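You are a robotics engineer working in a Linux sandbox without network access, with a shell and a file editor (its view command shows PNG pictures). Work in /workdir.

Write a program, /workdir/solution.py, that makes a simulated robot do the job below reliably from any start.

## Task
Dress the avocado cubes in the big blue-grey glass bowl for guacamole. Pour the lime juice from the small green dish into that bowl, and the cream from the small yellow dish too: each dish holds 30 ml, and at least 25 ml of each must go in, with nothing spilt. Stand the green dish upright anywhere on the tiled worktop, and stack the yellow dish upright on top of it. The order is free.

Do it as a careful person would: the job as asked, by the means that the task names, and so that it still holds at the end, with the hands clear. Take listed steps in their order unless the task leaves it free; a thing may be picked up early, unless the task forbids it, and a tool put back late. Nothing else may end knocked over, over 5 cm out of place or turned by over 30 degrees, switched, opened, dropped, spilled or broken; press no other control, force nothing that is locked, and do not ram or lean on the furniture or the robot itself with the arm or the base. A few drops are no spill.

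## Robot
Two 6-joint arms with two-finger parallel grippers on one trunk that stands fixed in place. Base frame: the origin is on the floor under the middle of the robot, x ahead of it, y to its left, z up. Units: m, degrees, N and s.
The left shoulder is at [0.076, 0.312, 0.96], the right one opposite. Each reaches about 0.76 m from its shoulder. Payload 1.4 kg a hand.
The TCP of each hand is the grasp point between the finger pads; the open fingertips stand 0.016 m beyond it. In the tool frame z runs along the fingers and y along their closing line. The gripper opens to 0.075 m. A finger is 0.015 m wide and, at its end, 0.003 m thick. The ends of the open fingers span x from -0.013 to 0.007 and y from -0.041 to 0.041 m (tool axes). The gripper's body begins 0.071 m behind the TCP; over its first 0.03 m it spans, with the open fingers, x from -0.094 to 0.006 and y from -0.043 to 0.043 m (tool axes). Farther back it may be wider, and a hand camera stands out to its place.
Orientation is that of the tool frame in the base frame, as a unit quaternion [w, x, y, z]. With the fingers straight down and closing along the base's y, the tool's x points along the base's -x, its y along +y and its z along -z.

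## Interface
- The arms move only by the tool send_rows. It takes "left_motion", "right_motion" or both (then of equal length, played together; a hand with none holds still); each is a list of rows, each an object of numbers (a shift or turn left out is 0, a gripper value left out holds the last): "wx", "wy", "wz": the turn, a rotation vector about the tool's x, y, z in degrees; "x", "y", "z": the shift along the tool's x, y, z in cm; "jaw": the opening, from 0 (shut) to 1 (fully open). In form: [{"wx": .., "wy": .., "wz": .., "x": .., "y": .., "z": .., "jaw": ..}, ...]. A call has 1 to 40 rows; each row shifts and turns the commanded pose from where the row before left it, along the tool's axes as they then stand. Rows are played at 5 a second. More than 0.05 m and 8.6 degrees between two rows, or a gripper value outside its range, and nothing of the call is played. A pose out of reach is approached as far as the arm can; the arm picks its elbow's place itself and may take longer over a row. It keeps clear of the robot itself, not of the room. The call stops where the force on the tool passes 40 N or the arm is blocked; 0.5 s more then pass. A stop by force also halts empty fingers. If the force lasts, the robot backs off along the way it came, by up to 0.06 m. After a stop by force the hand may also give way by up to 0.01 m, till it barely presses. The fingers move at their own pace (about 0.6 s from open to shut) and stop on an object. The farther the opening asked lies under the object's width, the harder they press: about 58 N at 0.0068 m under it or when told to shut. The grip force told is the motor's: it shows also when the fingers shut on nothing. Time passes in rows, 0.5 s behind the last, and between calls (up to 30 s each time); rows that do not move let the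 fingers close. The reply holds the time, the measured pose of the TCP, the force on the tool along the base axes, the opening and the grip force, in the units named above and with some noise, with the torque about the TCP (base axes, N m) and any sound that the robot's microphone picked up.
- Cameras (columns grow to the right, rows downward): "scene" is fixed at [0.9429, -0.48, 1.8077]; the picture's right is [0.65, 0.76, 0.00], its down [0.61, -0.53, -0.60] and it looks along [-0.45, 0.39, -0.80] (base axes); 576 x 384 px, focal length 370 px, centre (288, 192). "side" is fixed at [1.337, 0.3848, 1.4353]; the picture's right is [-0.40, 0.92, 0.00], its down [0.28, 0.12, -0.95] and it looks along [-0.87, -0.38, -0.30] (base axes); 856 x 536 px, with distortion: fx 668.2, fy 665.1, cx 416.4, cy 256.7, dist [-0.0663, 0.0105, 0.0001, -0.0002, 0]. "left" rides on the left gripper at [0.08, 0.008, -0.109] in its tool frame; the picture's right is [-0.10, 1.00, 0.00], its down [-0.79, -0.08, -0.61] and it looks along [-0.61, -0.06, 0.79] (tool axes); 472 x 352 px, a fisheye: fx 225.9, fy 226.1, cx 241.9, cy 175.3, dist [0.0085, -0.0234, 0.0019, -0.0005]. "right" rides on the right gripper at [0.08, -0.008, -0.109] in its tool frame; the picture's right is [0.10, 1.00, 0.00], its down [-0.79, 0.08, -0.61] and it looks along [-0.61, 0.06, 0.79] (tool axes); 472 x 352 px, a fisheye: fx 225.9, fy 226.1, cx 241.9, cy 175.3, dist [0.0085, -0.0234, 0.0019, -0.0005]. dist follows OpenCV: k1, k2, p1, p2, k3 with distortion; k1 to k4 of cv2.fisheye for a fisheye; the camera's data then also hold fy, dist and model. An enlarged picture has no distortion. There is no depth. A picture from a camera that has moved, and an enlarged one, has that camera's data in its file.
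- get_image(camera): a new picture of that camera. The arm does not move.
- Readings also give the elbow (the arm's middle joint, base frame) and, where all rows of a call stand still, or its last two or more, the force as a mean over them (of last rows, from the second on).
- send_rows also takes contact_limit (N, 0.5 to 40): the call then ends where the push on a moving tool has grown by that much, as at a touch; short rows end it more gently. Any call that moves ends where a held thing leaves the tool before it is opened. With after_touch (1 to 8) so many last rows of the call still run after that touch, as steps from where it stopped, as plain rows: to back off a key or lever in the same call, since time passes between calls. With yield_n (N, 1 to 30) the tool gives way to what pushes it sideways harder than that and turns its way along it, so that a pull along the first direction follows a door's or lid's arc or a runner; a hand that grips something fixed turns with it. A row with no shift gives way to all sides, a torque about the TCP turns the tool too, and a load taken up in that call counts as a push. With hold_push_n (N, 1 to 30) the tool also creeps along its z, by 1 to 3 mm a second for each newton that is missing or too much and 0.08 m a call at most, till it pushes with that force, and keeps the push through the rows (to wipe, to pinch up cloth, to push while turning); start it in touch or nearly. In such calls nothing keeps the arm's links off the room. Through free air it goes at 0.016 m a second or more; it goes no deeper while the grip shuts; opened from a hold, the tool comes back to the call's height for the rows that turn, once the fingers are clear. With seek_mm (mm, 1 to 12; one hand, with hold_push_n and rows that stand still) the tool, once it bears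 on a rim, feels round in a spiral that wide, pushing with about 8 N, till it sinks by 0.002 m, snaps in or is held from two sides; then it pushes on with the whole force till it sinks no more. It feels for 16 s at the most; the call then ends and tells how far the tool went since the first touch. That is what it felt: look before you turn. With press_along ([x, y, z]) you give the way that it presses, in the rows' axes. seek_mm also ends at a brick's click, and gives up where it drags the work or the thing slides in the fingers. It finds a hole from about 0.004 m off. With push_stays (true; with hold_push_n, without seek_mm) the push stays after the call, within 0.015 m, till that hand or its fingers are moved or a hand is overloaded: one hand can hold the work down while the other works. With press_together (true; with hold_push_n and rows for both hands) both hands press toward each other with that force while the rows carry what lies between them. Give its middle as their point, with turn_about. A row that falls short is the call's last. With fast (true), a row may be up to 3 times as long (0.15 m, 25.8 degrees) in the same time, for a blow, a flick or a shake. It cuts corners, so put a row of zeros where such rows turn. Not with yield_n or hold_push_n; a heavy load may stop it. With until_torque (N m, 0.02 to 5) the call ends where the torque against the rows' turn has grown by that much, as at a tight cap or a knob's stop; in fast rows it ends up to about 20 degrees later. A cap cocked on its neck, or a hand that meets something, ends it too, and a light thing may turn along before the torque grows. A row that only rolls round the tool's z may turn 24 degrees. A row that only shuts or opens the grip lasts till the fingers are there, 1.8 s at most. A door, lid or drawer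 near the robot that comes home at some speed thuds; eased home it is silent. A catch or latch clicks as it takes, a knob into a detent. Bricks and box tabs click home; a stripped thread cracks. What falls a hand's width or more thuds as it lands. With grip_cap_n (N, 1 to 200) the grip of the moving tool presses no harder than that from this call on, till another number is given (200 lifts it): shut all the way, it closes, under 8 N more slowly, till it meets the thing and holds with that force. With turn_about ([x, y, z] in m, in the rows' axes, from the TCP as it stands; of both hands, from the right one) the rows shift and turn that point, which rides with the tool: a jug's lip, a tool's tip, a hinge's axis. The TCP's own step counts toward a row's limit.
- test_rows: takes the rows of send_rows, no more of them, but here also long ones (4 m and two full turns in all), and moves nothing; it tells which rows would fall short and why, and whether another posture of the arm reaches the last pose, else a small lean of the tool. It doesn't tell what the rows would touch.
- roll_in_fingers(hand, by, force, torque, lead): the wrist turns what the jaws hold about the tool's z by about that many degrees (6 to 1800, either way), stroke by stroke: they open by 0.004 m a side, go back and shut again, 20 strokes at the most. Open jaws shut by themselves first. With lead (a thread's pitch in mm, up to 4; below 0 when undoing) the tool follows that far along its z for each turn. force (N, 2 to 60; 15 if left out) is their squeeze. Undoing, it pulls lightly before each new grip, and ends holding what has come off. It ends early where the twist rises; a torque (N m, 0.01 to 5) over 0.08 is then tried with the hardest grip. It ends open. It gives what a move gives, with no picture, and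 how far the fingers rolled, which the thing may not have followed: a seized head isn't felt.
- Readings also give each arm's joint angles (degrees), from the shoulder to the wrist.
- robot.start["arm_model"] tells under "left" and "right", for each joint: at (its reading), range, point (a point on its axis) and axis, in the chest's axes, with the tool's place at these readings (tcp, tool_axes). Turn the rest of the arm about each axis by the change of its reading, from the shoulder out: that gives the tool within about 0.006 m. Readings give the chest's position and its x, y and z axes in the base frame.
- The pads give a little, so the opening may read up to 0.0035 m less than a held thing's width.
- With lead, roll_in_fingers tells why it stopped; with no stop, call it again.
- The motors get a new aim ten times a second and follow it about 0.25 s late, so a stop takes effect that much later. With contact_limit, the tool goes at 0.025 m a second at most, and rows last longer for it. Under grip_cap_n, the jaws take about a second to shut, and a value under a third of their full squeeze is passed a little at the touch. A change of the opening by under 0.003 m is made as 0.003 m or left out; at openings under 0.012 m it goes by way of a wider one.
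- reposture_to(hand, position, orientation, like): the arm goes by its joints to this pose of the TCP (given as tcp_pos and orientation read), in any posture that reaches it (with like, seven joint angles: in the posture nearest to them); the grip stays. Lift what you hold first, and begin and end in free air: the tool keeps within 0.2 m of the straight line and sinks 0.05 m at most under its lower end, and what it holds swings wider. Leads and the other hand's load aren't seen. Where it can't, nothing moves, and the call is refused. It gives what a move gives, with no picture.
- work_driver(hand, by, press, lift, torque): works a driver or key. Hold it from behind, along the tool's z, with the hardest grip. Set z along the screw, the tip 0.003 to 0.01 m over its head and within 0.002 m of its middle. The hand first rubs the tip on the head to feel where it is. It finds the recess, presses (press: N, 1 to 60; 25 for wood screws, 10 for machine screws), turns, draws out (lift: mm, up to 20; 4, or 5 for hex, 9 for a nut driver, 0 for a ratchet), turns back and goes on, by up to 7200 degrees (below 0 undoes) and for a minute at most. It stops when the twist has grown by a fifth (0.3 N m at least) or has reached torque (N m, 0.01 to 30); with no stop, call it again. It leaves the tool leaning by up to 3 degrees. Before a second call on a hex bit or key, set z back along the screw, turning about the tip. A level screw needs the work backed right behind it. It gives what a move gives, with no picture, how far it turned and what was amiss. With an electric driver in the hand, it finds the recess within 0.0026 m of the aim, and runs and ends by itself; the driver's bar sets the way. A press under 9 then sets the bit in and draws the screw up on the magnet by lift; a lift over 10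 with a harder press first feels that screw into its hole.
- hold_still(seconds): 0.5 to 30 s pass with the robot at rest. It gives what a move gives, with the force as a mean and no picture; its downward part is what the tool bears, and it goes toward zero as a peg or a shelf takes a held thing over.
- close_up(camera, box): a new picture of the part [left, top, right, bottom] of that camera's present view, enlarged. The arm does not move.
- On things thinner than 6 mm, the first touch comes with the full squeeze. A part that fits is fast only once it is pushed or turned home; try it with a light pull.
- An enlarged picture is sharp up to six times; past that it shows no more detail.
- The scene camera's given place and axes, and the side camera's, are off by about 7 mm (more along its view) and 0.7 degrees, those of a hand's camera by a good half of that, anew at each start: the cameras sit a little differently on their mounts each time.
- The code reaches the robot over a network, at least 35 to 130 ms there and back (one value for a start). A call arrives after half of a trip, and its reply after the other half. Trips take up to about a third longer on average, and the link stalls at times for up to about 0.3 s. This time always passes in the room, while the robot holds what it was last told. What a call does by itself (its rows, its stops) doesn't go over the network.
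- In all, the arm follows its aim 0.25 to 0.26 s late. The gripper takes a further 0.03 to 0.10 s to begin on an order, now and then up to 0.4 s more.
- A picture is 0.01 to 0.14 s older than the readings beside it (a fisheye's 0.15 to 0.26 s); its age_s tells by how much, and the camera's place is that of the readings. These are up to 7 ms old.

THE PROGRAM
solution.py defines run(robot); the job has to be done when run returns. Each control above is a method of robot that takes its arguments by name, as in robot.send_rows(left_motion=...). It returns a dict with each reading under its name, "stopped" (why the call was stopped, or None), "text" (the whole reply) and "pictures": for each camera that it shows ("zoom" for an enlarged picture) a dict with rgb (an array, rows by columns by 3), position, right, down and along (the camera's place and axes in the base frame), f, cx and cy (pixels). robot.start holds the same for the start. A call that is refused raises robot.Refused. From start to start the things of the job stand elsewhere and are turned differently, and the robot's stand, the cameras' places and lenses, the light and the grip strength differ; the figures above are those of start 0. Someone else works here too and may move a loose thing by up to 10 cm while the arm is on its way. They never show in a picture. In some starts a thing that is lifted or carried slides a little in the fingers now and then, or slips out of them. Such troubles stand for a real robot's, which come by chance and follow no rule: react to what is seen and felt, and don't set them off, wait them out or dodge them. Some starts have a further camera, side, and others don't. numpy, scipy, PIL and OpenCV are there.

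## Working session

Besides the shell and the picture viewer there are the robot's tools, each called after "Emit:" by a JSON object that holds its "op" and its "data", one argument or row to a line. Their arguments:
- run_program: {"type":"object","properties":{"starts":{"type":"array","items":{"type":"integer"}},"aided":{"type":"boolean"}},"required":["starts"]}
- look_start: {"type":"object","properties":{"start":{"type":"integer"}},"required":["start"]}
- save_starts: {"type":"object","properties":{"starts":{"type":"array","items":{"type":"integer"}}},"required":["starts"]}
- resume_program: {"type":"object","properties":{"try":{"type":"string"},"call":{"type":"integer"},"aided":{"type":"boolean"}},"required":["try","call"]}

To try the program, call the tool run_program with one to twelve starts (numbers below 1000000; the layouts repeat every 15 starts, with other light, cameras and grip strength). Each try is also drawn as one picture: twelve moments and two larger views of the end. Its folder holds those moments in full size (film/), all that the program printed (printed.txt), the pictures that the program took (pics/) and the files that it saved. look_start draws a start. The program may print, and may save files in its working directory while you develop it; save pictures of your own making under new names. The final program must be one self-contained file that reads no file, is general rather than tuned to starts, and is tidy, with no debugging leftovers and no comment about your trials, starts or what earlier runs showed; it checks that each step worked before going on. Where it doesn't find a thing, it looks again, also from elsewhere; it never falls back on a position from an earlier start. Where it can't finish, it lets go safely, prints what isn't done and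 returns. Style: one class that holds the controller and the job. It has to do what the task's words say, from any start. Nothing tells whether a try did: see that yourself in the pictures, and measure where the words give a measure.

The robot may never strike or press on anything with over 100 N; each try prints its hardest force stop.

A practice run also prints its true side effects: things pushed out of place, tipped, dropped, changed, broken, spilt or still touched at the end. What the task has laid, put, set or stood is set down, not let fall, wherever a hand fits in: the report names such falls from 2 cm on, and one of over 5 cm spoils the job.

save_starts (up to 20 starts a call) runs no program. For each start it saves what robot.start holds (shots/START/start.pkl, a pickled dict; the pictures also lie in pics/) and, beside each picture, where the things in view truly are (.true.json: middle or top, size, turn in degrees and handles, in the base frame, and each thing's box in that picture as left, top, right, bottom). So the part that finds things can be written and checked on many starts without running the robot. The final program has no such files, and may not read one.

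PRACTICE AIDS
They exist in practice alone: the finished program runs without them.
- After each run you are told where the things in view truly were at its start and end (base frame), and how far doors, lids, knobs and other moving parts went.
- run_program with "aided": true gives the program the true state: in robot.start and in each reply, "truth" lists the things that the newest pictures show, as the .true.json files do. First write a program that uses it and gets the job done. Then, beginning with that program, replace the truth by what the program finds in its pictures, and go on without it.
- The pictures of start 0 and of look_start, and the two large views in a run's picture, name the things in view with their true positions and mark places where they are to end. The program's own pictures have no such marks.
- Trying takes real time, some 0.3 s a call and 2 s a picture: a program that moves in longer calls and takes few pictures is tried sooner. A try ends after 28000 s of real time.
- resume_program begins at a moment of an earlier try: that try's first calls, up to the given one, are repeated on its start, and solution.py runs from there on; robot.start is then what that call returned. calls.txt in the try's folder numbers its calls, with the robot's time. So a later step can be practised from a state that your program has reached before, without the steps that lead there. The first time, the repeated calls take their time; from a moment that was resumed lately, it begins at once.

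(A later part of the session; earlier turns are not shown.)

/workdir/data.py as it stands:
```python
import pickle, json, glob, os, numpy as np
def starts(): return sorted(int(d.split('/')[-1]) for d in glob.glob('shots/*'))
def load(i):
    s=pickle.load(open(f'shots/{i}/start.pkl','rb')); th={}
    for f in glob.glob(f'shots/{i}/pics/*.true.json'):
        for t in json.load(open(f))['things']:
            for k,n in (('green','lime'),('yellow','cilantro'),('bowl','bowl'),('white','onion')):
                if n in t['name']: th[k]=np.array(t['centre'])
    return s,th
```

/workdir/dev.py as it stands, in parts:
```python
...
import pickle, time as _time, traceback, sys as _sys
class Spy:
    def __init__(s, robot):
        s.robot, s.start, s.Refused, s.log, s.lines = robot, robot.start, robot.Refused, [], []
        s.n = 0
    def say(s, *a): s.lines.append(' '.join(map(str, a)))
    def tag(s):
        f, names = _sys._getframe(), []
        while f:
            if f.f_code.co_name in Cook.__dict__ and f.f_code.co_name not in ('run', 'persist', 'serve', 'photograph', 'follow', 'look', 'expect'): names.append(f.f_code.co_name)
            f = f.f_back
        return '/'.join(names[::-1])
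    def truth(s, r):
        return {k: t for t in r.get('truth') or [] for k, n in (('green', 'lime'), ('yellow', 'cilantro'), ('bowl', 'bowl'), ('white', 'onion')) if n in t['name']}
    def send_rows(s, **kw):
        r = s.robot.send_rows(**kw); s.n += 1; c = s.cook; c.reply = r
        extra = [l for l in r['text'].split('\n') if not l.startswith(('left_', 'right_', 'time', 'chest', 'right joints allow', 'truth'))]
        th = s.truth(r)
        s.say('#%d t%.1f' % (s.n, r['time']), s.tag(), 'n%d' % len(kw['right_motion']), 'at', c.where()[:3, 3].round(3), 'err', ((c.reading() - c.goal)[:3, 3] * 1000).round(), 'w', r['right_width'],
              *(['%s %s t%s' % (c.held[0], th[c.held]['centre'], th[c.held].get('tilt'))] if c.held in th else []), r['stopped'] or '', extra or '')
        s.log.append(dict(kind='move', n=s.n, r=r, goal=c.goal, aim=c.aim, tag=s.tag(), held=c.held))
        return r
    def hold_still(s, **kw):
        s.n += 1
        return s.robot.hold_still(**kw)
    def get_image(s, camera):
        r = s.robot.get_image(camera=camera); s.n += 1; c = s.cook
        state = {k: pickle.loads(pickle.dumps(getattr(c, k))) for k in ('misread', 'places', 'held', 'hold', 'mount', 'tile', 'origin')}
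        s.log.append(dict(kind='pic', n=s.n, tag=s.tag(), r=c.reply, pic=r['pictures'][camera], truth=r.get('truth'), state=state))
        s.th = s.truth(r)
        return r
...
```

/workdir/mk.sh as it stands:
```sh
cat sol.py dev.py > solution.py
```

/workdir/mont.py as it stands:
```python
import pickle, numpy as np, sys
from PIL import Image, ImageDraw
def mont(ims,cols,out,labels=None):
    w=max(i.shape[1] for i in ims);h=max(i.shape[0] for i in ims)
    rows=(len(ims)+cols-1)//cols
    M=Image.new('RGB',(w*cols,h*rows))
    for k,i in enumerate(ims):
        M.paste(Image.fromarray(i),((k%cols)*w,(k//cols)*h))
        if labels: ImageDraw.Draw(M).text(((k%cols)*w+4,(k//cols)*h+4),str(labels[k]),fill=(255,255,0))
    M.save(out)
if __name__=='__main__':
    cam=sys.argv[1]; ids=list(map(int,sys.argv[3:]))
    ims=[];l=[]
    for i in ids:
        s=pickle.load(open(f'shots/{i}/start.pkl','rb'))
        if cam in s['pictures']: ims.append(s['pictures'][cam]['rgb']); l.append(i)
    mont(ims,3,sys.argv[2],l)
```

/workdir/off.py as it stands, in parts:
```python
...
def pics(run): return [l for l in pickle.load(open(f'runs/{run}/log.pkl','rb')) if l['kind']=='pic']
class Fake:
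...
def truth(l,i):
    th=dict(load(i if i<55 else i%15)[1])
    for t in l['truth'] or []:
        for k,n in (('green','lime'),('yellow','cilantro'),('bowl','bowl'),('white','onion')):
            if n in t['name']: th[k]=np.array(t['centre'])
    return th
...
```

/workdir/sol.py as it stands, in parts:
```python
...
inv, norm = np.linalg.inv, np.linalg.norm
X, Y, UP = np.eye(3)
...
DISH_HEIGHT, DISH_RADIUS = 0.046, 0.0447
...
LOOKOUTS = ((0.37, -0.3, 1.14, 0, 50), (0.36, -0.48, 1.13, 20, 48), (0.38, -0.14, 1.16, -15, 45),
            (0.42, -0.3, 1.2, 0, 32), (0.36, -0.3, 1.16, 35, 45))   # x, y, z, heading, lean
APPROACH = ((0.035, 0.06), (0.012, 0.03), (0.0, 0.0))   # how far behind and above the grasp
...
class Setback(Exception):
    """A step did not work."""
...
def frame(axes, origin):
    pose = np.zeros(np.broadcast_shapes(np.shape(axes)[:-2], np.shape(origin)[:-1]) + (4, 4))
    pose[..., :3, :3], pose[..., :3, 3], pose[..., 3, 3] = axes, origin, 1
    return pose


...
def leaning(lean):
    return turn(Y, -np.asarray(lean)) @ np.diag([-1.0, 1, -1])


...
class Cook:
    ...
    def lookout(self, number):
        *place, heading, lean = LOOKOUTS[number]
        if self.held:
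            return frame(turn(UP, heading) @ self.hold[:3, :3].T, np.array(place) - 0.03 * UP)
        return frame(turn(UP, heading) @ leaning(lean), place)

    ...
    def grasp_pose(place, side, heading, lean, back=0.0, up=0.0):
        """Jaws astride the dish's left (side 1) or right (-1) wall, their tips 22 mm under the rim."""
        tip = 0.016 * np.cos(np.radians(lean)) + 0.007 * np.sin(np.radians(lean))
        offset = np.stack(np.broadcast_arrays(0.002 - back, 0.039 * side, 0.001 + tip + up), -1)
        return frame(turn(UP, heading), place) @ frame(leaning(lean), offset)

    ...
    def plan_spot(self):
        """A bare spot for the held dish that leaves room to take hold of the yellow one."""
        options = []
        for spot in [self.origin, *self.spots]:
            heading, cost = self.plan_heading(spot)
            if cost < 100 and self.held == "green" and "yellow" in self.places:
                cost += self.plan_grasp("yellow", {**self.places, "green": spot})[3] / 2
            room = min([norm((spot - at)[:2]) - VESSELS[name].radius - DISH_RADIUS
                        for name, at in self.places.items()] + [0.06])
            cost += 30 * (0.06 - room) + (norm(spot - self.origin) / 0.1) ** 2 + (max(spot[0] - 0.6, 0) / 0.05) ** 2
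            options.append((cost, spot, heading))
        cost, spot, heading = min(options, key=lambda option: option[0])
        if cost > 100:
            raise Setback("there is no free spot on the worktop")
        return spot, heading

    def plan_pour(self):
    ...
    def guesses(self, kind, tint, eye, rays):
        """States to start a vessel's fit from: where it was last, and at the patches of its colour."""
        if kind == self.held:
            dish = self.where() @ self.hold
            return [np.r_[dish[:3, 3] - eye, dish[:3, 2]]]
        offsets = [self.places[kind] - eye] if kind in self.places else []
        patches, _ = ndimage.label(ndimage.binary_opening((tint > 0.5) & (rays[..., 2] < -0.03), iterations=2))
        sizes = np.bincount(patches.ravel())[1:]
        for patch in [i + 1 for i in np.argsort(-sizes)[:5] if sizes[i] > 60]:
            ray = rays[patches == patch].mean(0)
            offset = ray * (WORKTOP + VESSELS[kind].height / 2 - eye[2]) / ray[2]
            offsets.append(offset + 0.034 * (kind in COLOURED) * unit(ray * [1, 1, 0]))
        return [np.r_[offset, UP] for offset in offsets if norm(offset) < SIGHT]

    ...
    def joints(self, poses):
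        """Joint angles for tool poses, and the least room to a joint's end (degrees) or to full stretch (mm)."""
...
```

```bash
cd /workdir && ls runs | tail -30; cat rp.py fw.py sm.py hw.py; tail -12 runs/013_start5/trace.txt
```

```text
009_start0
009_start13
009_start18
009_start19
009_start23
009_start26
009_start28
009_start3
009_start31
009_start43
009_start6
009_start9
010_start1
011_start1
012_start0
012_start1
012_start6
012_start8
013_start10
013_start11
013_start12
013_start13
013_start14
013_start2
013_start3
013_start4
013_start5
013_start7
013_start9
014_start14
# replay pictures of a run: rp.py RUN cols n...   (cols 0: all pictures in a chain, no drawing; n<0: no mask)
from off import *
import sys
def replay(run,l,keep=None):
    i=int(run.split('start')[1]); c=Cook(Fake(load(i%15)[0])); c.reply=l['r']; c.load_camera_model(l['pic'])
    for k,v in l['state'].items(): setattr(c,k,pickle.loads(pickle.dumps(v)))
    if keep: c.misread=keep.misread; c.places={k:v for k,v in keep.places.items() if k!=c.held}
    feed(c,l); spy(c); return c
if __name__=='__main__':
    run=sys.argv[1]; P={l['n']:l for l in pics(run)}; ims=[]; cols=int(sys.argv[2]); i=int(run.split('start')[1]); c=None
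    for n in (map(int,sys.argv[3:]) if cols else [n for n in P if 'calib' not in P[n]['tag'] and n<=int(sys.argv[3])]):
        l=P[abs(n)]; c=replay(run,l,None if cols else c); t=time.time()
        try: seen=c.look()
        except Setback as e: print(n,e); ims+=[cv2.resize(l['pic']['rgb'],None,fx=2,fy=2)[:460]]*(1+(n>0)); continue
        print(n,l['tag'][:9],report(c,truth(l,i),seen))
        if not cols: continue
        ims+=[draw(c,l['pic']['rgb'])[:460]]
        if n<0: continue
        m,clear=c.tints(c.photograph(),c.eye,c.rays@c.cam[:3,:3].T)
        o=m['green'][...,None]*[0,255,0]+m['yellow'][...,None]*[255,200,0]+m['white'][...,None]*[160,160,160]+m['bowl'][...,None]*[30,30,255]+(~clear|c.fingers())[...,None]*[90,0,0]+m['tile'][...,None]*[40,40,0]
        ims+=[draw(c,np.clip(o,0,255).astype(np.uint8))[:460]]
    if cols: mont(ims,cols,'view/a.png')
from rp import *
ims=[]
for a in sys.argv[2:]:
    run,n=a.split(':'); l={l['n']:l for l in pics(run)}[int(n)]; c=replay(run,l)
    try: seen=c.look()
    except Setback as e: print(a,e); ims.append(cv2.resize(l['pic']['rgb'],None,fx=2,fy=2)[:420]); continue
    print(a,l['tag'],report(c,truth(l,int(run.split('start')[1])),seen),*[(c.found[k][0][:3].round(3),c.places[k].round(3)) for k in ['white'] if k in seen])
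    ims.append(draw(c,l['pic']['rgb'])[:420])
mont([cv2.resize(i,None,fx=0.66,fy=0.66,interpolation=cv2.INTER_AREA) for i in ims],int(sys.argv[1]),'view/a.png')
# compact summary of runs: sm.py PREFIX
import sys,glob,pickle,numpy as np,re
np.set_printoptions(suppress=True)
N=(('green','lime'),('yellow','cilantro'),('bowl','bowl'),('white','onion'))
def tr(t): return {k:x for x in t or [] for k,n in N if n in x['name']}
def lean(h): return np.degrees(np.arctan2(-h[0,2],-h[2,2]))
for d in sorted(glob.glob(f'runs/{sys.argv[1]}*'),key=lambda d:(d[:8],int(d.split('start')[1]))):
    try: L=pickle.load(open(d+'/log.pkl','rb'))
    except Exception: print(d,'no log'); continue
    out=[]; last={}; big=[]; leans=[]; prev=None; cur=None
    for l in L:
        th=tr(l['r'].get('truth') if l['kind']=='move' else l['truth'])
        held=l['held'] if l['kind']=='move' else l['state']['held']
        for k,x in th.items():
            p=np.array(x['centre'])
            if k!=held and k in last and np.linalg.norm(p-last[k][0])>0.004: out.append('%s:%s#%d%s%s'%('MOVED' if not last[k][1] else 'rel',k[0],l['n'],((p-last[k][0])*1000).round().astype(int),'T%d'%x['tilt'] if x.get('tilt',0)>2 else ''))
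            last[k]=p,k==held
        if held!=cur:
            if leans: out.append('%s lean %.0f>%.0f'%(cur[0],leans[0],leans[-1]))
            leans=[]; cur=held
        if l['kind']=='pic' and 'after' in l:
            a=l['after']
            if held: leans.append(lean(a['hold']))
            for k,p in a['places'].items():
                ref=last[k][0] if k in last else (last['bowl'][0]+[0.125,-0.44,0] if 'bowl' in last else None)
                if k in th or k=='white' and ref is not None:
                    e=np.linalg.norm((p-ref)[:2])
                    if e>(0.04 if k=='white' else 0.025): big.append('%s#%d:%d/%.2f'%(k[0],l['n'],e*1000,a['match'][k]))
            if held and 'bowl' in last and held in th and th[held]['tilt']>60: out.append('pour t%d@%s'%(th[held]['tilt'],((np.array(th[held]['centre'])-last['bowl'][0])*1000).round().astype(int)))
        if l['kind']=='move':
            if l['r']['stopped']: out.append('STOP#%d %s'%(l['n'],l['r']['stopped'][20:60]))
            if 'out of reach' in l['r']['text']: out.append('REACH#%d'%l['n'])
            if 'let_go' in l['tag'] and prev and prev['held'] and prev['held'] in tr(prev['r'].get('truth')): x=tr(prev['r']['truth'])[prev['held']]; out.append('down z%.3f t%d'%(x['centre'][2],x['tilt']))
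            prev=l
    if 'green' in last and 'yellow' in last: out.append('END %s at %s'%(((last['yellow'][0]-last['green'][0])*1000).round().astype(int),last['green'][0][:2]))
    print(d[5:],'|',', '.join(out),'| BIG '+' '.join(big) if big else '')
import sys,glob,pickle,numpy as np
for d in sorted(glob.glob(f'runs/{sys.argv[1]}*'),key=lambda d:(d[:8],int(d.split('start')[1]))):
    L=pickle.load(open(d+'/log.pkl','rb')); cur=None; out=[]; 
    for l in L:
        held=l['held'] if l['kind']=='move' else l['state']['held']
        if held!=cur:
            if out: print(d[9:],cur[0],side,F,' '.join(out))
            out=[]; cur=held; t0=l['r']['time']; lw=None; ll=None; F=l['r']['right_grip_force']; side=''
        if not held: continue
        w=l['r']['right_width']*1000; t=l['r']['time']-t0
        if lw is None or abs(w-lw)>0.25: out.append('%.0fs:w%.1f'%(t,w)); lw=w
        if l['kind']=='pic' and 'after' in l:
            h=l['after']['hold']; le=np.degrees(np.arctan2(-h[0,2],-h[2,2])); side='R' if h[1,3]>0 else 'L'
            dep=0.023-(np.array([0.007,0,0.016])-h[:3,3])@h[:3,2]; fw=(np.array([0.007,0,0.016])-h[:3,3])@h[:3,0]
            if ll is None or abs(le-ll)>1.5: out.append('%.0fs:[%.0f d%.0f f%.0f y%.1f]'%(t,le,dep*1000,fw*1000,np.degrees(h[1,2]))); ll=le
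#85 t164.7 stack/home_in/settle n2 at [ 0.547 -0.291  1.008] err [-1.  0. -1.] w 0.0067 y [0.557, -0.249, 0.993] t2  
#87   LOOK stack/home_in/level g[-9. -1.  0.] 0.93 b[-11.   2.   0.] 0.85 w[-1.  1.  0.] 0.89 mis [0.1 2.6 0.4] [12.  0. -1.] HOLD [12.9 39.7 11.9] lean 49.6 roll 2.3 e[-10.  -1.  -1.]
#88 t170.1 stack/set_down/line n7 at [ 0.548 -0.291  0.996] err [1. 0. 3.] w 0.0067 y [0.558, -0.25, 0.981] t2  
#89 t170.9 stack/set_down n1 at [ 0.548 -0.291  0.994] err [0. 0. 1.] w 0.0067 y [0.558, -0.25, 0.98] t2  
#90 t171.7 stack/set_down n1 at [ 0.548 -0.291  0.994] err [0. 0. 1.] w 0.0067 y [0.558, -0.25, 0.98] t2  
#91 t172.5 stack/set_down n1 at [ 0.548 -0.291  0.994] err [0. 0. 1.] w 0.0067 y [0.558, -0.25, 0.98] t2  
#92 t173.8 stack/set_down/line n3 at [ 0.548 -0.292  0.994] err [1. 0. 5.] w 0.0067 y [0.558, -0.25, 0.98] t2  
#93 t174.6 stack/set_down/let_go n1 at [ 0.548 -0.291  0.994] err [-0.  1.  0.] w 0.0067  
#94 t176.4 stack/set_down/let_go/grip n5 at [ 0.548 -0.291  0.994] err [-0.  1.  0.] w 0.0328  
#95 t178.7 stack/set_down/rise/line n8 at [ 0.52  -0.291  1.047] err [ 2.  1. -7.] w 0.0328  
#96 t180.7 survey/travel n7 at [ 0.374 -0.297  1.142] err [4. 3. 2.] w 0.0328  
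#98   LOOK survey/level y[-4.  5.  0.] 0.95 g[-4.  6.  0.] 0.96 b[-7.  9.  0.] 0.89 w[ 0.666 -0.464  0.933] 0.83 mis [-0.1  2.1  0.6] [10.  1. -1.] 
```

```bash
cd /workdir && cat off.py | head -60; python3 rp.py 013_start5 2 98 87
```

```text
import sol, pickle, numpy as np, cv2, time, itertools
from sol import *
from data import load
from mont import mont
np.set_printoptions(suppress=True,linewidth=200)
def pics(run): return [l for l in pickle.load(open(f'runs/{run}/log.pkl','rb')) if l['kind']=='pic']
class Fake:
    def __init__(s,start): s.start=start
    def get_image(s,camera): return s.next
    def hold_still(s,seconds): return s.next
def feed(c,l): c.robot.next=dict(l['r'],pictures={'right':l['pic']}); c.reply=l['r']
def truth(l,i):
    th=dict(load(i if i<55 else i%15)[1])
    for t in l['truth'] or []:
        for k,n in (('green','lime'),('yellow','cilantro'),('bowl','bowl'),('white','onion')):
            if n in t['name']: th[k]=np.array(t['centre'])
    return th
def spy(c):
    lv=c.level; uh=c.update_hold; c.heldfit=None
    def level(found,eye):
        c.found,c.eye,c.cam=dict(found),eye,c.where()@c.mount
        if c.held and c.heldfit: c.found[c.held]=c.heldfit
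        return lv(found,eye)
    def upd(s,eye): c.heldfit=s; return uh(s,eye)
    c.level=level; c.update_hold=upd
def draw(c,rgb):
    im=cv2.resize(rgb,None,fx=2,fy=2,interpolation=cv2.INTER_CUBIC); D=c.rays@c.cam[:3,:3].T
    for k,f in c.found.items():
        v=cv2.resize(inside(k,f[0],D)*c.focal,None,fx=2,fy=2); im[abs(v)<0.28]=[255,0,255]
    return im
def report(c,th,seen):
    return ' '.join('%s%s a%s r%.0f %.2f |'%(k[0],((c.places[k]-th[k])*1000).round() if k in seen and k in th else '',np.degrees(f[0][3:5]).round(1),(norm(f[0][:3])-norm(th[k]-c.eye))*1000 if k in th else 0,f[2]) for k,f in c.found.items())+' mis %s %s'%(turn_vector(c.misread).round(1),(c.misread[:3,3]*1000).round())
if __name__=='__main__':
    ims=[]
    for i in [0, 3, 6, 9, 13, 18, 19, 23, 26, 28, 31, 43]:
        l=pics(f'009_start{i}')[0]; th=truth(l,i); c=Cook(Fake(load(i)[0])); feed(c,l); spy(c); c.calibrate_camera()
        t=time.time(); seen=c.look(map_spots=True); ims.append(draw(c,l['pic']['rgb'])[:340,100:])
        print(i,'%.1fs'%(time.time()-t),report(c,th,seen))
    mont(ims,2,'view/a.png')
98 survey y[-1.  4.  0.] a[1.9 0.1] r-1 0.95 | g[-1.  5.  0.] a[2.5 0.8] r-0 0.96 | b[-5.  8.  0.] a[0.8 0.4] r-2 0.89 | mis [0.  1.7 0.5] [9. 0. 0.]
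87 stack/hom g[-1. -4.  0.] a[ 2.3 -0.8] r-6 0.93 | b[-9. -4.  0.] a[-0.3 -0.2] r1 0.85 | y a[0.3 0.3] r-9 0.97 | mis [ 0.6  0.7 -0.3] [ 7. -2.  2.]
```

View /workdir/view/a.png

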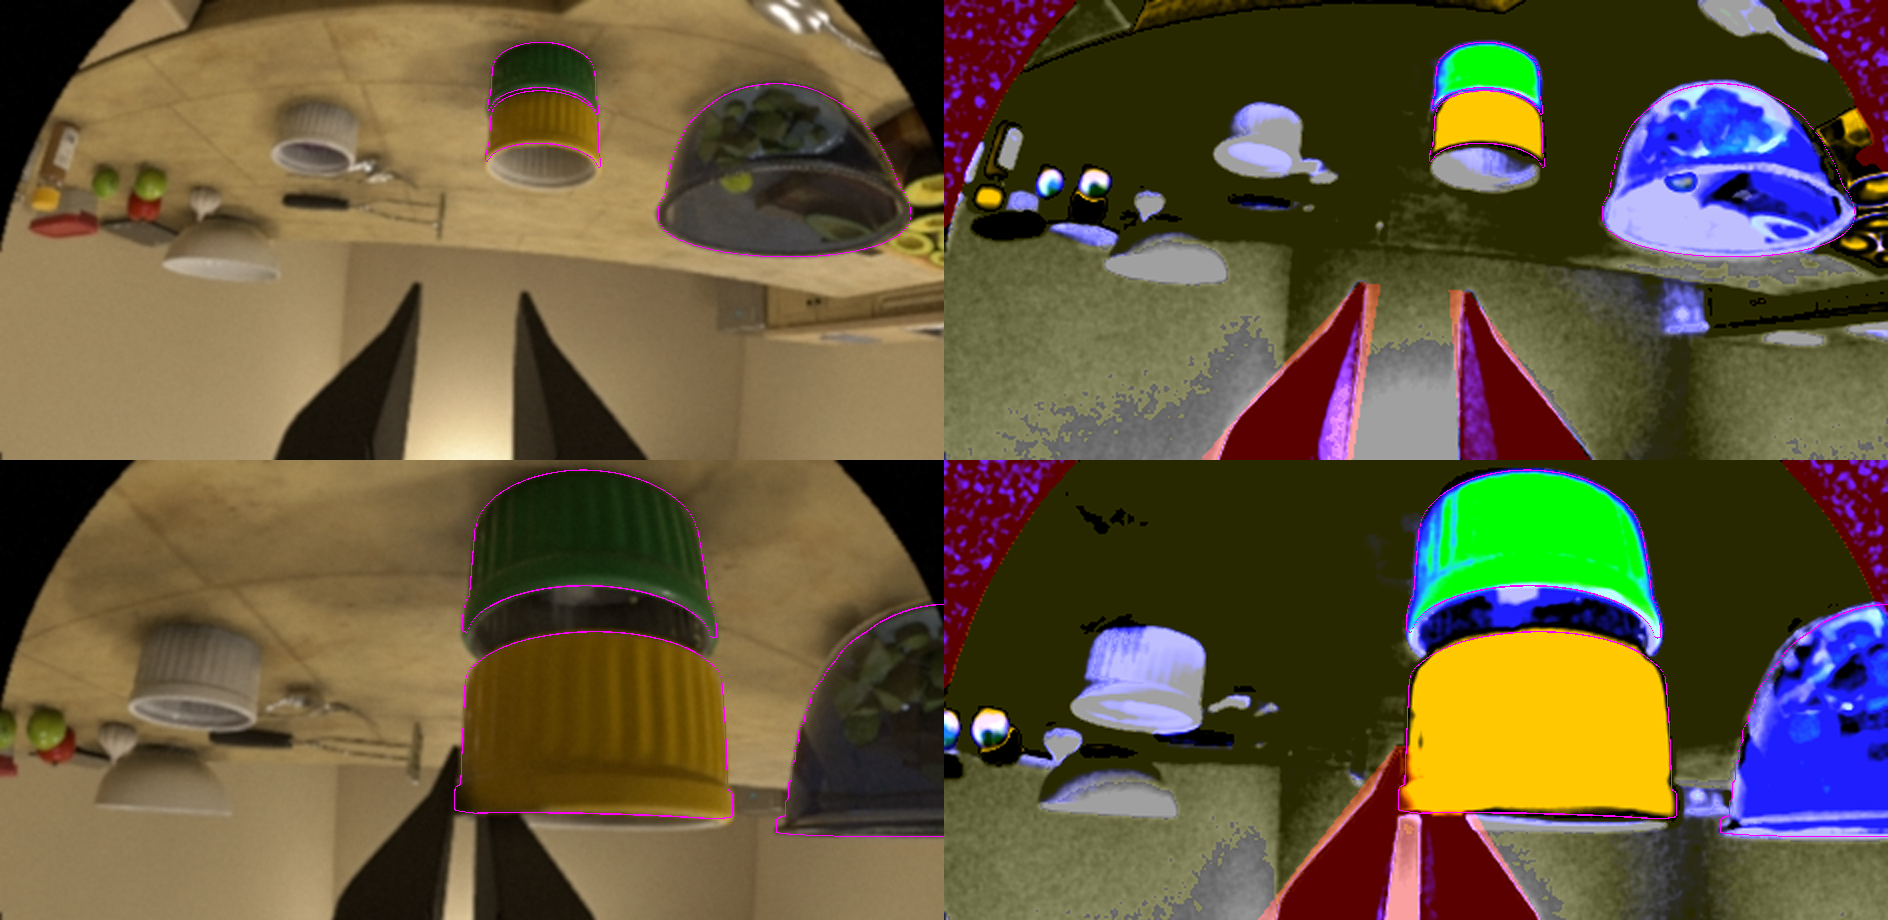

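```bash
cd /workdir && python3 hw.py 012; python3 hw.py 013; python3 hw.py 014
```

```text
start2 g R 51.2 0s:w8.4 1s:[54 d22 f11 y5.1]
start2 y R 50.9 0s:w7.6 1s:[56 d20 f9 y0.7]
start3 g R 49.2 0s:w7.1 1s:[56 d19 f9 y0.9]
start3 y L 50.4 0s:w8.4 1s:[55 d23 f11 y-3.4] 13s:w8.0 19s:w7.1 38s:w5.7 39s:[36 d20 f0 y-4.0]
start4 g R 54.3 0s:w7.9 1s:[55 d21 f10 y1.6] 42s:w7.6
start4 y R 54.0 0s:w8.3 1s:[55 d22 f11 y3.7]
start5 g R 49.9 0s:w7.3 1s:[54 d21 f8 y1.3] 9s:[51 d21 f7 y0.7]
start5 y R 49.9 0s:w7.6 1s:[53 d23 f9 y3.5] 8s:[50 d24 f8 y3.3] 18s:w6.7
start7 g  39.6 0s:w0.0
start7 g R 51.4 0s:w8.0 1s:[56 d20 f11 y3.5]
start7 y L 51.8 0s:w8.6 1s:[57 d21 f13 y-2.2] 43s:w7.0 45s:[53 d20 f8 y-2.0] 49s:[49 d21 f7 y-1.4]
start9 g R 53.7 0s:w7.6 1s:[56 d21 f10 y1.1] 31s:w7.1 36s:[54 d21 f8 y1.3] 42s:[51 d21 f7 y0.4]
start9 y R 53.4 0s:w8.3 1s:[55 d22 f10 y3.9] 8s:w7.3 9s:[52 d19 f4 y6.0] 25s:[47 d21 f5 y3.8] 36s:w6.4 37s:[40 d20 f1 y4.0]
start10 g R 52.8 0s:w9.0 1s:[56 d22 f11 y1.2] 18s:w8.6
start10 y R 53.0 0s:w8.3 1s:[54 d22 f11 y3.6]
start11 g R 51.6 0s:w9.0 1s:[55 d24 f12 y2.6]
start11 y R 51.7 0s:w7.5 1s:[55 d21 f10 y3.4]
start12 g R 53.9 0s:w8.1 1s:[55 d22 f12 y4.2] 7s:w7.0 8s:[46 d22 f6 y4.8] 17s:w6.4 25s:[44 d21 f5 y3.6] 36s:w6.1 37s:[37 d21 f2 y3.2]
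start12 y R 54.2 0s:w8.7 1s:[57 d22 f13 y3.0] 8s:w7.0 9s:[55 d19 f5 y4.4] 18s:[48 d21 f6 y3.2] 34s:w6.7 34s:[44 d21 f5 y1.8] 40s:w7.0 45s:w6.7
start13 g R 50.5 0s:w7.6 1s:[56 d20 f10 y1.8] 7s:w7.0 8s:[54 d18 f7 y1.9] 23s:w6.7 23s:[51 d19 f7 y0.3] 36s:[48 d19 f5 y0.7]
start13 y R 50.1 0s:w7.8 1s:[55 d22 f10 y1.6]
start14 g R 54.7 0s:w7.6 1s:[54 d21 f10 y4.3] 6s:w0.0
start14 g R 54.9 0s:w7.9 1s:[54 d23 f12 y4.0] 17s:w7.3 24s:[52 d22 f10 y4.4]Traceback (most recent call last):
  File "/workdir/hw.py", line 5, in <module>
    held=l['held'] if l['kind']=='move' else l['state']['held']
         ~^^^^^^^^
KeyError: 'held'
```

```bash
cd /workdir && sed -n 1,45p runs/013_start14/trace.txt | cut -c1-230
```

```text
#1 t2.1 get_ready/line n7 at [ 0.412 -0.302  1.01 ] err [13. -1.  0.] w 0.075  
#2 t4.3 get_ready/line n8 at [ 0.369 -0.3    1.139] err [-1.  0. -1.] w 0.075  
#5 t6.8 survey/travel n3 at [ 0.368 -0.3    1.139] err [-2.  0. -1.] w 0.075  
#7   LOOK survey/level g[ -8. -11.   0.] 0.96 b[ 1. -5.  0.] 0.92 y[-11. -12.   0.] 0.94 w[ 0.653 -0.488  0.933] 0.82 mis [ 0.6  4.9 -0.7] [17. -2. -2.] 
   PLAN plan_grasp [-1.0, -40.0, 54.5, 0.871] 0.0s
#8 t13.4 pick/travel n10 at [ 0.538 -0.248  1.009] err [-4.  2.  0.] w 0.0329  
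#10   LOOK pick/level g[-15.  -4.   0.] 0.94 y[-20.  -3.   0.] 0.95 w[ 0.646 -0.491  0.933] 0.72 mis [ 3.1  3.5 -4.5] [ 16. -13.   1.] 
   PLAN plan_grasp [-1.0, -43.0, 54.5, 1.016] 0.0s
#11 t17.8 pick/home_in/line n6 at [ 0.55  -0.254  0.986] err [-1.  1.  7.] w 0.0329  
#12 t18.8 pick/home_in/settle n2 at [ 0.551 -0.256  0.981] err [-0. -0.  2.] w 0.0329  
#14   LOOK pick/home_in/level g[-12.  -3.   0.] 0.94 y[-15.  -3.   0.] 0.95 mis [ 3.   2.4 -4.5] [ 14. -13.   3.] 
#15 t23.0 pick/home_in/line n6 at [ 0.563 -0.263  0.95 ] err [-0. -0.  1.] w 0.0329  
#17   LOOK pick/home_in/level g[-10.  -1.   0.] 0.93 y[-14.   1.   0.] 0.95 mis [ 2.5  1.8 -3.8] [ 14. -10.   5.] 
#18 t27.2 pick/grip n5 at [ 0.567 -0.261  0.951] err [1. 1. 3.] w 0.0078  
#19 t29.4 pick/rise/line n8 at [ 0.546 -0.264  0.993] err [  1.  -1. -16.] w 0.0076 g [0.583, -0.237, 0.97] t4  
#21   LOOK pick/level y[-14.  -3.   0.] 0.95 mis [ 3.1  2.1 -4.7] [ 16. -13.   5.] HOLD [16.5 37.5 10.8] lean 53.6 roll 4.3 e[-14.  -1.   0.]
   PLAN pour room 7 [  47.   29.   97.  -39.  145. -111.] tilt 110 [-0.008 -0.027  0.122] cost 0.7
#22 t35.7 pour/travel n21 at [ 0.55  -0.154  1.122] err [ -8. -63.  19.] w 0.0 g [0.537, -0.092, 0.971] t54 stopped in row 15 (right hand): the held thing left the tool; the commanded pose is now the measured one ['stopped in row 
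#23 t36.6 recover/let_go n1 at [ 0.55  -0.154  1.122] err [0. 0. 0.] w 0.0  
#24 t38.4 recover/let_go/grip n5 at [ 0.55  -0.154  1.122] err [0. 0. 0.] w 0.033  
   PLAN recover None 0.0s
#25 t41.1 survey/travel n10 at [ 0.373 -0.299  1.14 ] err [3. 1. 0.] w 0.033  
#27   LOOK survey/level y[ -6. -11.   0.] 0.93 b[ 0. -4.  0.] 0.90 w[ 0.663 -0.488  0.933] 0.80 mis [ 0.6  4.  -1.5] [18. -3.  1.] 
#28 t46.6 survey/travel n9 at [ 0.36  -0.479  1.129] err [-0.  1. -1.] w 0.033  
#30   LOOK survey/level y[-4. -8.  0.] 0.94 b[4. 0. 0.] 0.92 mis [-2.4  0.7  2.1] [5. 8. 1.] 
#31 t53.2 survey/travel n13 at [ 0.379 -0.139  1.161] err [-1.  1.  1.] w 0.033  
#33   LOOK survey/level b[-3.  3.  0.] 0.86 y[-22.  -5.   0.] 0.92 w[ 0.638 -0.48   0.933] 0.90 mis [ 2.9  3.8 -3.3] [ 13. -11.  -2.] 
#34 t59.2 survey/travel n9 at [ 0.473 -0.299  1.227] err [51.  1. 31.] w 0.033  
#36   LOOK survey/level b[-8. -2.  0.] 0.86 w[ 0.638 -0.479  0.933] 0.78 mis [ 0.8  5.4 -0.5] [22. -3. -1.] 
#37 t64.6 survey/travel n10 at [ 0.361 -0.3    1.164] err [1. 0. 4.] w 0.033  
#39   LOOK survey/level y[-14. -11.   0.] 0.93 w[ 0.645 -0.484  0.933] 0.78 b[ 1. -5.  0.] 0.91 mis [-1.6  2.6  2.1] [12.  6. -0.] 
#40 t68.8 recover/let_go n1 at [ 0.361 -0.288  1.169] err [ 0.  1. -0.] w 0.033  
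#41 t70.4 recover/let_go/grip n5 at [ 0.361 -0.288  1.169] err [ 0.  0. -0.] w 0.033  
   PLAN recover None 0.0s
#42 t72.7 survey/travel n8 at [ 0.37  -0.299  1.139] err [ 0.  1. -2.] w 0.033  
#44   LOOK survey/level y[-17. -11.   0.] 0.94 b[-0. -5.  0.] 0.90 w[ 0.643 -0.486  0.933] 0.80 mis [ 0.5  5.2 -0.6] [20. -2. -2.] 
#45 t78.2 survey/travel n8 at [ 0.359 -0.479  1.129] err [-1.  1. -1.] w 0.033  
#47   LOOK survey/level y[-13.  -9.   0.] 0.94 w[ 0.65  -0.48   0.933] 0.70 b[ 0. -1.  0.] 0.92 mis [-2.3  1.5  2.9] [ 6.  9. -1.] 
#48 t85.0 survey/travel n13 at [ 0.379 -0.139  1.16 ] err [-1.  1. -0.] w 0.033  
#50   LOOK survey/level b[-3.  2.  0.] 0.87 y[-26.  -7.   0.] 0.91 w[ 0.631 -0.483  0.933] 0.90 mis [ 3.3  4.2 -3. ] [ 14. -12.  -3.] 
#51 t90.6 survey/travel n9 at [ 0.472 -0.301  1.226] err [50. -1. 30.] w 0.033  
#53   LOOK survey/level b[-7. -3.  0.] 0.85 w[ 0.636 -0.482  0.933] 0.81 mis [ 1.1  5.4 -0.3] [21. -4. -2.] 
#54 t96.2 survey/travel n9 at [ 0.36  -0.299  1.161] err [0. 1. 1.] w 0.033  
#56   LOOK survey/level y[-14. -12.   0.] 0.93 w[ 0.646 -0.485  0.933] 0.77 b[ 3. -5.  0.] 0.90 mis [-1.4  2.6  2.4] [11.  6. -0.] 
#57 t100.3 recover/let_go n1 at [ 0.36  -0.287  1.165] err [-1.  1. -2.] w 0.033  
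```

```bash
cd /workdir && cat > lk.py <<'E'
from off import *
c=Cook(Fake(load(0)[0]))
for n in range(len(LOOKOUTS)):
    c.held=None; a,r=c.joints(c.lookout(n)); print(n,a.round(),r.round())
    for side in (-1,1):
        out=[]
        for lean in (35,45,57):
            c.held='green'; c.hold=inv(c.grasp_pose(np.zeros(3),side,0,lean)); a,r=c.joints(c.lookout(n)); out.append(r.round())
        print('   held',side,out)
c.held=None
print(c.limits)
for x in (0.42,0.45,0.48):
  for z in (1.15,1.2,1.25):
    print(x,z,[c.joints(frame(leaning(l),[x,-0.3,z]))[1].round() for l in (25,32,40,45)])
E
python3 lk.py
```

```text
0 [ -0. -20.  95.  54.  90.  -0.] 34.0
   held -1 [np.float64(21.0), np.float64(34.0), np.float64(49.0)]
   held 1 [np.float64(21.0), np.float64(34.0), np.float64(49.0)]
1 [-45.   6.  70.  79.  48. -55.] 9.0
   held -1 [np.float64(5.0), np.float64(14.0), np.float64(25.0)]
   held 1 [np.float64(5.0), np.float64(14.0), np.float64(25.0)]
2 [ 38.   8.  59.  82. 124.  43.] 6.0
   held -1 [np.float64(3.0), np.float64(15.0), np.float64(30.0)]
   held 1 [np.float64(3.0), np.float64(15.0), np.float64(30.0)]
3 [ -0.  25.  21. 103.  90.  -0.] -15.0
   held -1 [np.float64(3.0), np.float64(21.0), np.float64(40.0)]
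   held 1 [np.float64(3.0), np.float64(21.0), np.float64(40.0)]
4 [-12.  -7.  75.  78.  59. -37.] 10.0
   held -1 [np.float64(7.0), np.float64(17.0), np.float64(31.0)]
   held 1 [np.float64(7.0), np.float64(17.0), np.float64(31.0)]
[[-148.  173.]
 [ -88.  118.]
 [   2.  175.]
 [ -88.   88.]
 [   2.  178.]
 [-118.  118.]]
0.42 1.15 [np.float64(-10.0), np.float64(5.0), np.float64(19.0), np.float64(26.0)]
0.42 1.2 [np.float64(-35.0), np.float64(-15.0), np.float64(1.0), np.float64(12.0)]
0.42 1.25 [np.float64(-79.0), np.float64(-58.0), np.float64(-32.0), np.float64(-14.0)]
0.45 1.15 [np.float64(-14.0), np.float64(1.0), np.float64(18.0), np.float64(26.0)]
0.45 1.2 [np.float64(-51.0), np.float64(-28.0), np.float64(-6.0), np.float64(10.0)]
0.45 1.25 [np.float64(-94.0), np.float64(-72.0), np.float64(-44.0), np.float64(-26.0)]
0.48 1.15 [np.float64(-28.0), np.float64(-6.0), np.float64(15.0), np.float64(26.0)]
0.48 1.2 [np.float64(-68.0), np.float64(-44.0), np.float64(-15.0), np.float64(4.0)]
0.48 1.25 [np.float64(-109.0), np.float64(-86.0), np.float64(-58.0), np.float64(-40.0)]
```

```bash
cd /workdir && cat > mv.py <<'E'
from off import *
import glob,sys
for d in sorted(glob.glob('runs/'+sys.argv[1]+'*')):
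    run=d[5:]; i=int(run.split('start')[1])
    try: P=pics(run); l=P[1]
    except Exception as e: continue
    a=load(i if i<55 else i%15)[1]; b=truth(l,i)
    print(run,{k:(a[k][:2].round(3).tolist(),((b[k]-a[k])*1000).round()[:2].tolist() if norm(b[k]-a[k])>0.003 else '') for k in ('green','yellow','bowl')})
E
python3 mv.py 01; python3 mv.py 009
```

```text
010_start1 {'green': ([0.6, -0.23], ''), 'yellow': ([0.601, -0.342], ''), 'bowl': ([0.543, -0.031], '')}
011_start1 {'green': ([0.6, -0.23], ''), 'yellow': ([0.601, -0.342], ''), 'bowl': ([0.543, -0.031], '')}
012_start0 {'green': ([0.581, -0.25], ''), 'yellow': ([0.691, -0.345], ''), 'bowl': ([0.543, -0.031], '')}
012_start1 {'green': ([0.6, -0.23], ''), 'yellow': ([0.601, -0.342], ''), 'bowl': ([0.543, -0.031], '')}
012_start6 {'green': ([0.6, -0.33], ''), 'yellow': ([0.736, -0.353], ''), 'bowl': ([0.543, -0.131], '')}
012_start8 {'green': ([0.59, -0.212], ''), 'yellow': ([0.728, -0.33], ''), 'bowl': ([0.543, -0.031], '')}
013_start10 {'green': ([0.6, -0.23], ''), 'yellow': ([0.671, -0.345], ''), 'bowl': ([0.543, -0.031], '')}
013_start11 {'green': ([0.6, -0.23], ''), 'yellow': ([0.661, -0.338], ''), 'bowl': ([0.543, -0.031], '')}
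013_start12 {'green': ([0.633, -0.329], ''), 'yellow': ([0.712, -0.441], ''), 'bowl': ([0.543, -0.131], '')}
013_start13 {'green': ([0.55, -0.38], ''), 'yellow': ([0.681, -0.434], ''), 'bowl': ([0.493, -0.181], '')}
013_start14 {'green': ([0.6, -0.23], ''), 'yellow': ([0.581, -0.351], ''), 'bowl': ([0.543, -0.031], '')}
013_start2 {'green': ([0.665, -0.222], ''), 'yellow': ([0.633, -0.343], ''), 'bowl': ([0.543, -0.031], '')}
013_start3 {'green': ([0.582, -0.324], ''), 'yellow': ([0.655, -0.458], ''), 'bowl': ([0.543, -0.131], '')}
013_start4 {'green': ([0.6, -0.18], ''), 'yellow': ([0.671, -0.295], ''), 'bowl': ([0.543, 0.019], '')}
013_start5 {'green': ([0.6, -0.23], ''), 'yellow': ([0.726, -0.286], ''), 'bowl': ([0.543, -0.031], '')}
013_start7 {'green': ([0.586, -0.392], ''), 'yellow': ([0.729, -0.376], ''), 'bowl': ([0.543, -0.131], '')}
013_start9 {'green': ([0.628, -0.33], ''), 'yellow': ([0.646, -0.442], ''), 'bowl': ([0.543, -0.131], '')}
014_start14 {'green': ([0.6, -0.23], ''), 'yellow': ([0.581, -0.351], ''), 'bowl': ([0.543, -0.031], '')}
009_start0 {'green': ([0.581, -0.25], ''), 'yellow': ([0.691, -0.345], ''), 'bowl': ([0.543, -0.031], '')}
009_start13 {'green': ([0.55, -0.38], ''), 'yellow': ([0.681, -0.434], ''), 'bowl': ([0.493, -0.181], '')}
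009_start18 {'green': ([0.582, -0.324], ''), 'yellow': ([0.655, -0.458], ''), 'bowl': ([0.543, -0.131], '')}
009_start19 {'green': ([0.6, -0.18], ''), 'yellow': ([0.671, -0.295], ''), 'bowl': ([0.543, 0.019], '')}
009_start23 {'green': ([0.59, -0.212], ''), 'yellow': ([0.728, -0.33], ''), 'bowl': ([0.543, -0.031], '')}
009_start26 {'green': ([0.6, -0.23], ''), 'yellow': ([0.661, -0.338], ''), 'bowl': ([0.543, -0.031], '')}
009_start28 {'green': ([0.55, -0.38], ''), 'yellow': ([0.681, -0.434], ''), 'bowl': ([0.493, -0.181], '')}
009_start3 {'green': ([0.582, -0.324], ''), 'yellow': ([0.655, -0.458], ''), 'bowl': ([0.543, -0.131], '')}
009_start31 {'green': ([0.6, -0.23], ''), 'yellow': ([0.601, -0.342], ''), 'bowl': ([0.543, -0.031], '')}
009_start43 {'green': ([0.55, -0.38], ''), 'yellow': ([0.681, -0.434], ''), 'bowl': ([0.493, -0.181], '')}
009_start6 {'green': ([0.6, -0.33], ''), 'yellow': ([0.736, -0.353], ''), 'bowl': ([0.543, -0.131], '')}
009_start9 {'green': ([0.628, -0.33], ''), 'yellow': ([0.646, -0.442], ''), 'bowl': ([0.543, -0.131], '')}
```

```bash
cd /workdir && python3 - <<'E'
s=open('sol.py').read()
def rep(a,b):
    global s
    assert s.count(a)==1,a
    s=s.replace(a,b)
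rep("(0.42, -0.3, 1.2, 0, 32)","(0.45, -0.3, 1.2, 0, 45)")
rep("""        offsets = [self.places[kind] - eye] if kind in self.places else []
""","""        offsets = [self.places[kind] - eye] if kind in self.places else []
        if kind == "yellow" and kind in self.poured and "green" in self.places:
            offsets.append(self.places["green"] + DISH_HEIGHT * UP - eye)
""")
rep("""        cost, spot, heading = min(options, key=lambda option: option[0])
        if cost > 100:
            raise Setback("there is no free spot on the worktop")
        return spot, heading
""","""        return min(options, key=lambda option: option[0])[1:]
""")
open('sol.py','w').write(s)
d=open('dev.py').read()
d=d.replace("""    def send_rows(s, **kw):
""","""    def send_rows(s, **kw):
        if CAP and kw['right_motion'][0].get('jaw') == 0: kw['grip_cap_n'] = CAP
""").replace("class Spy:","CAP = 20\nclass Spy:")
open('dev.py','w').write(d)
E
sed -i "s/f'runs\/{sys.argv\[1\]}\*'/f'runs\/{sys.argv[1]}*'/" hw.py; sh mk.sh; python3 -c "import solution"
```

```text
(no output)
```

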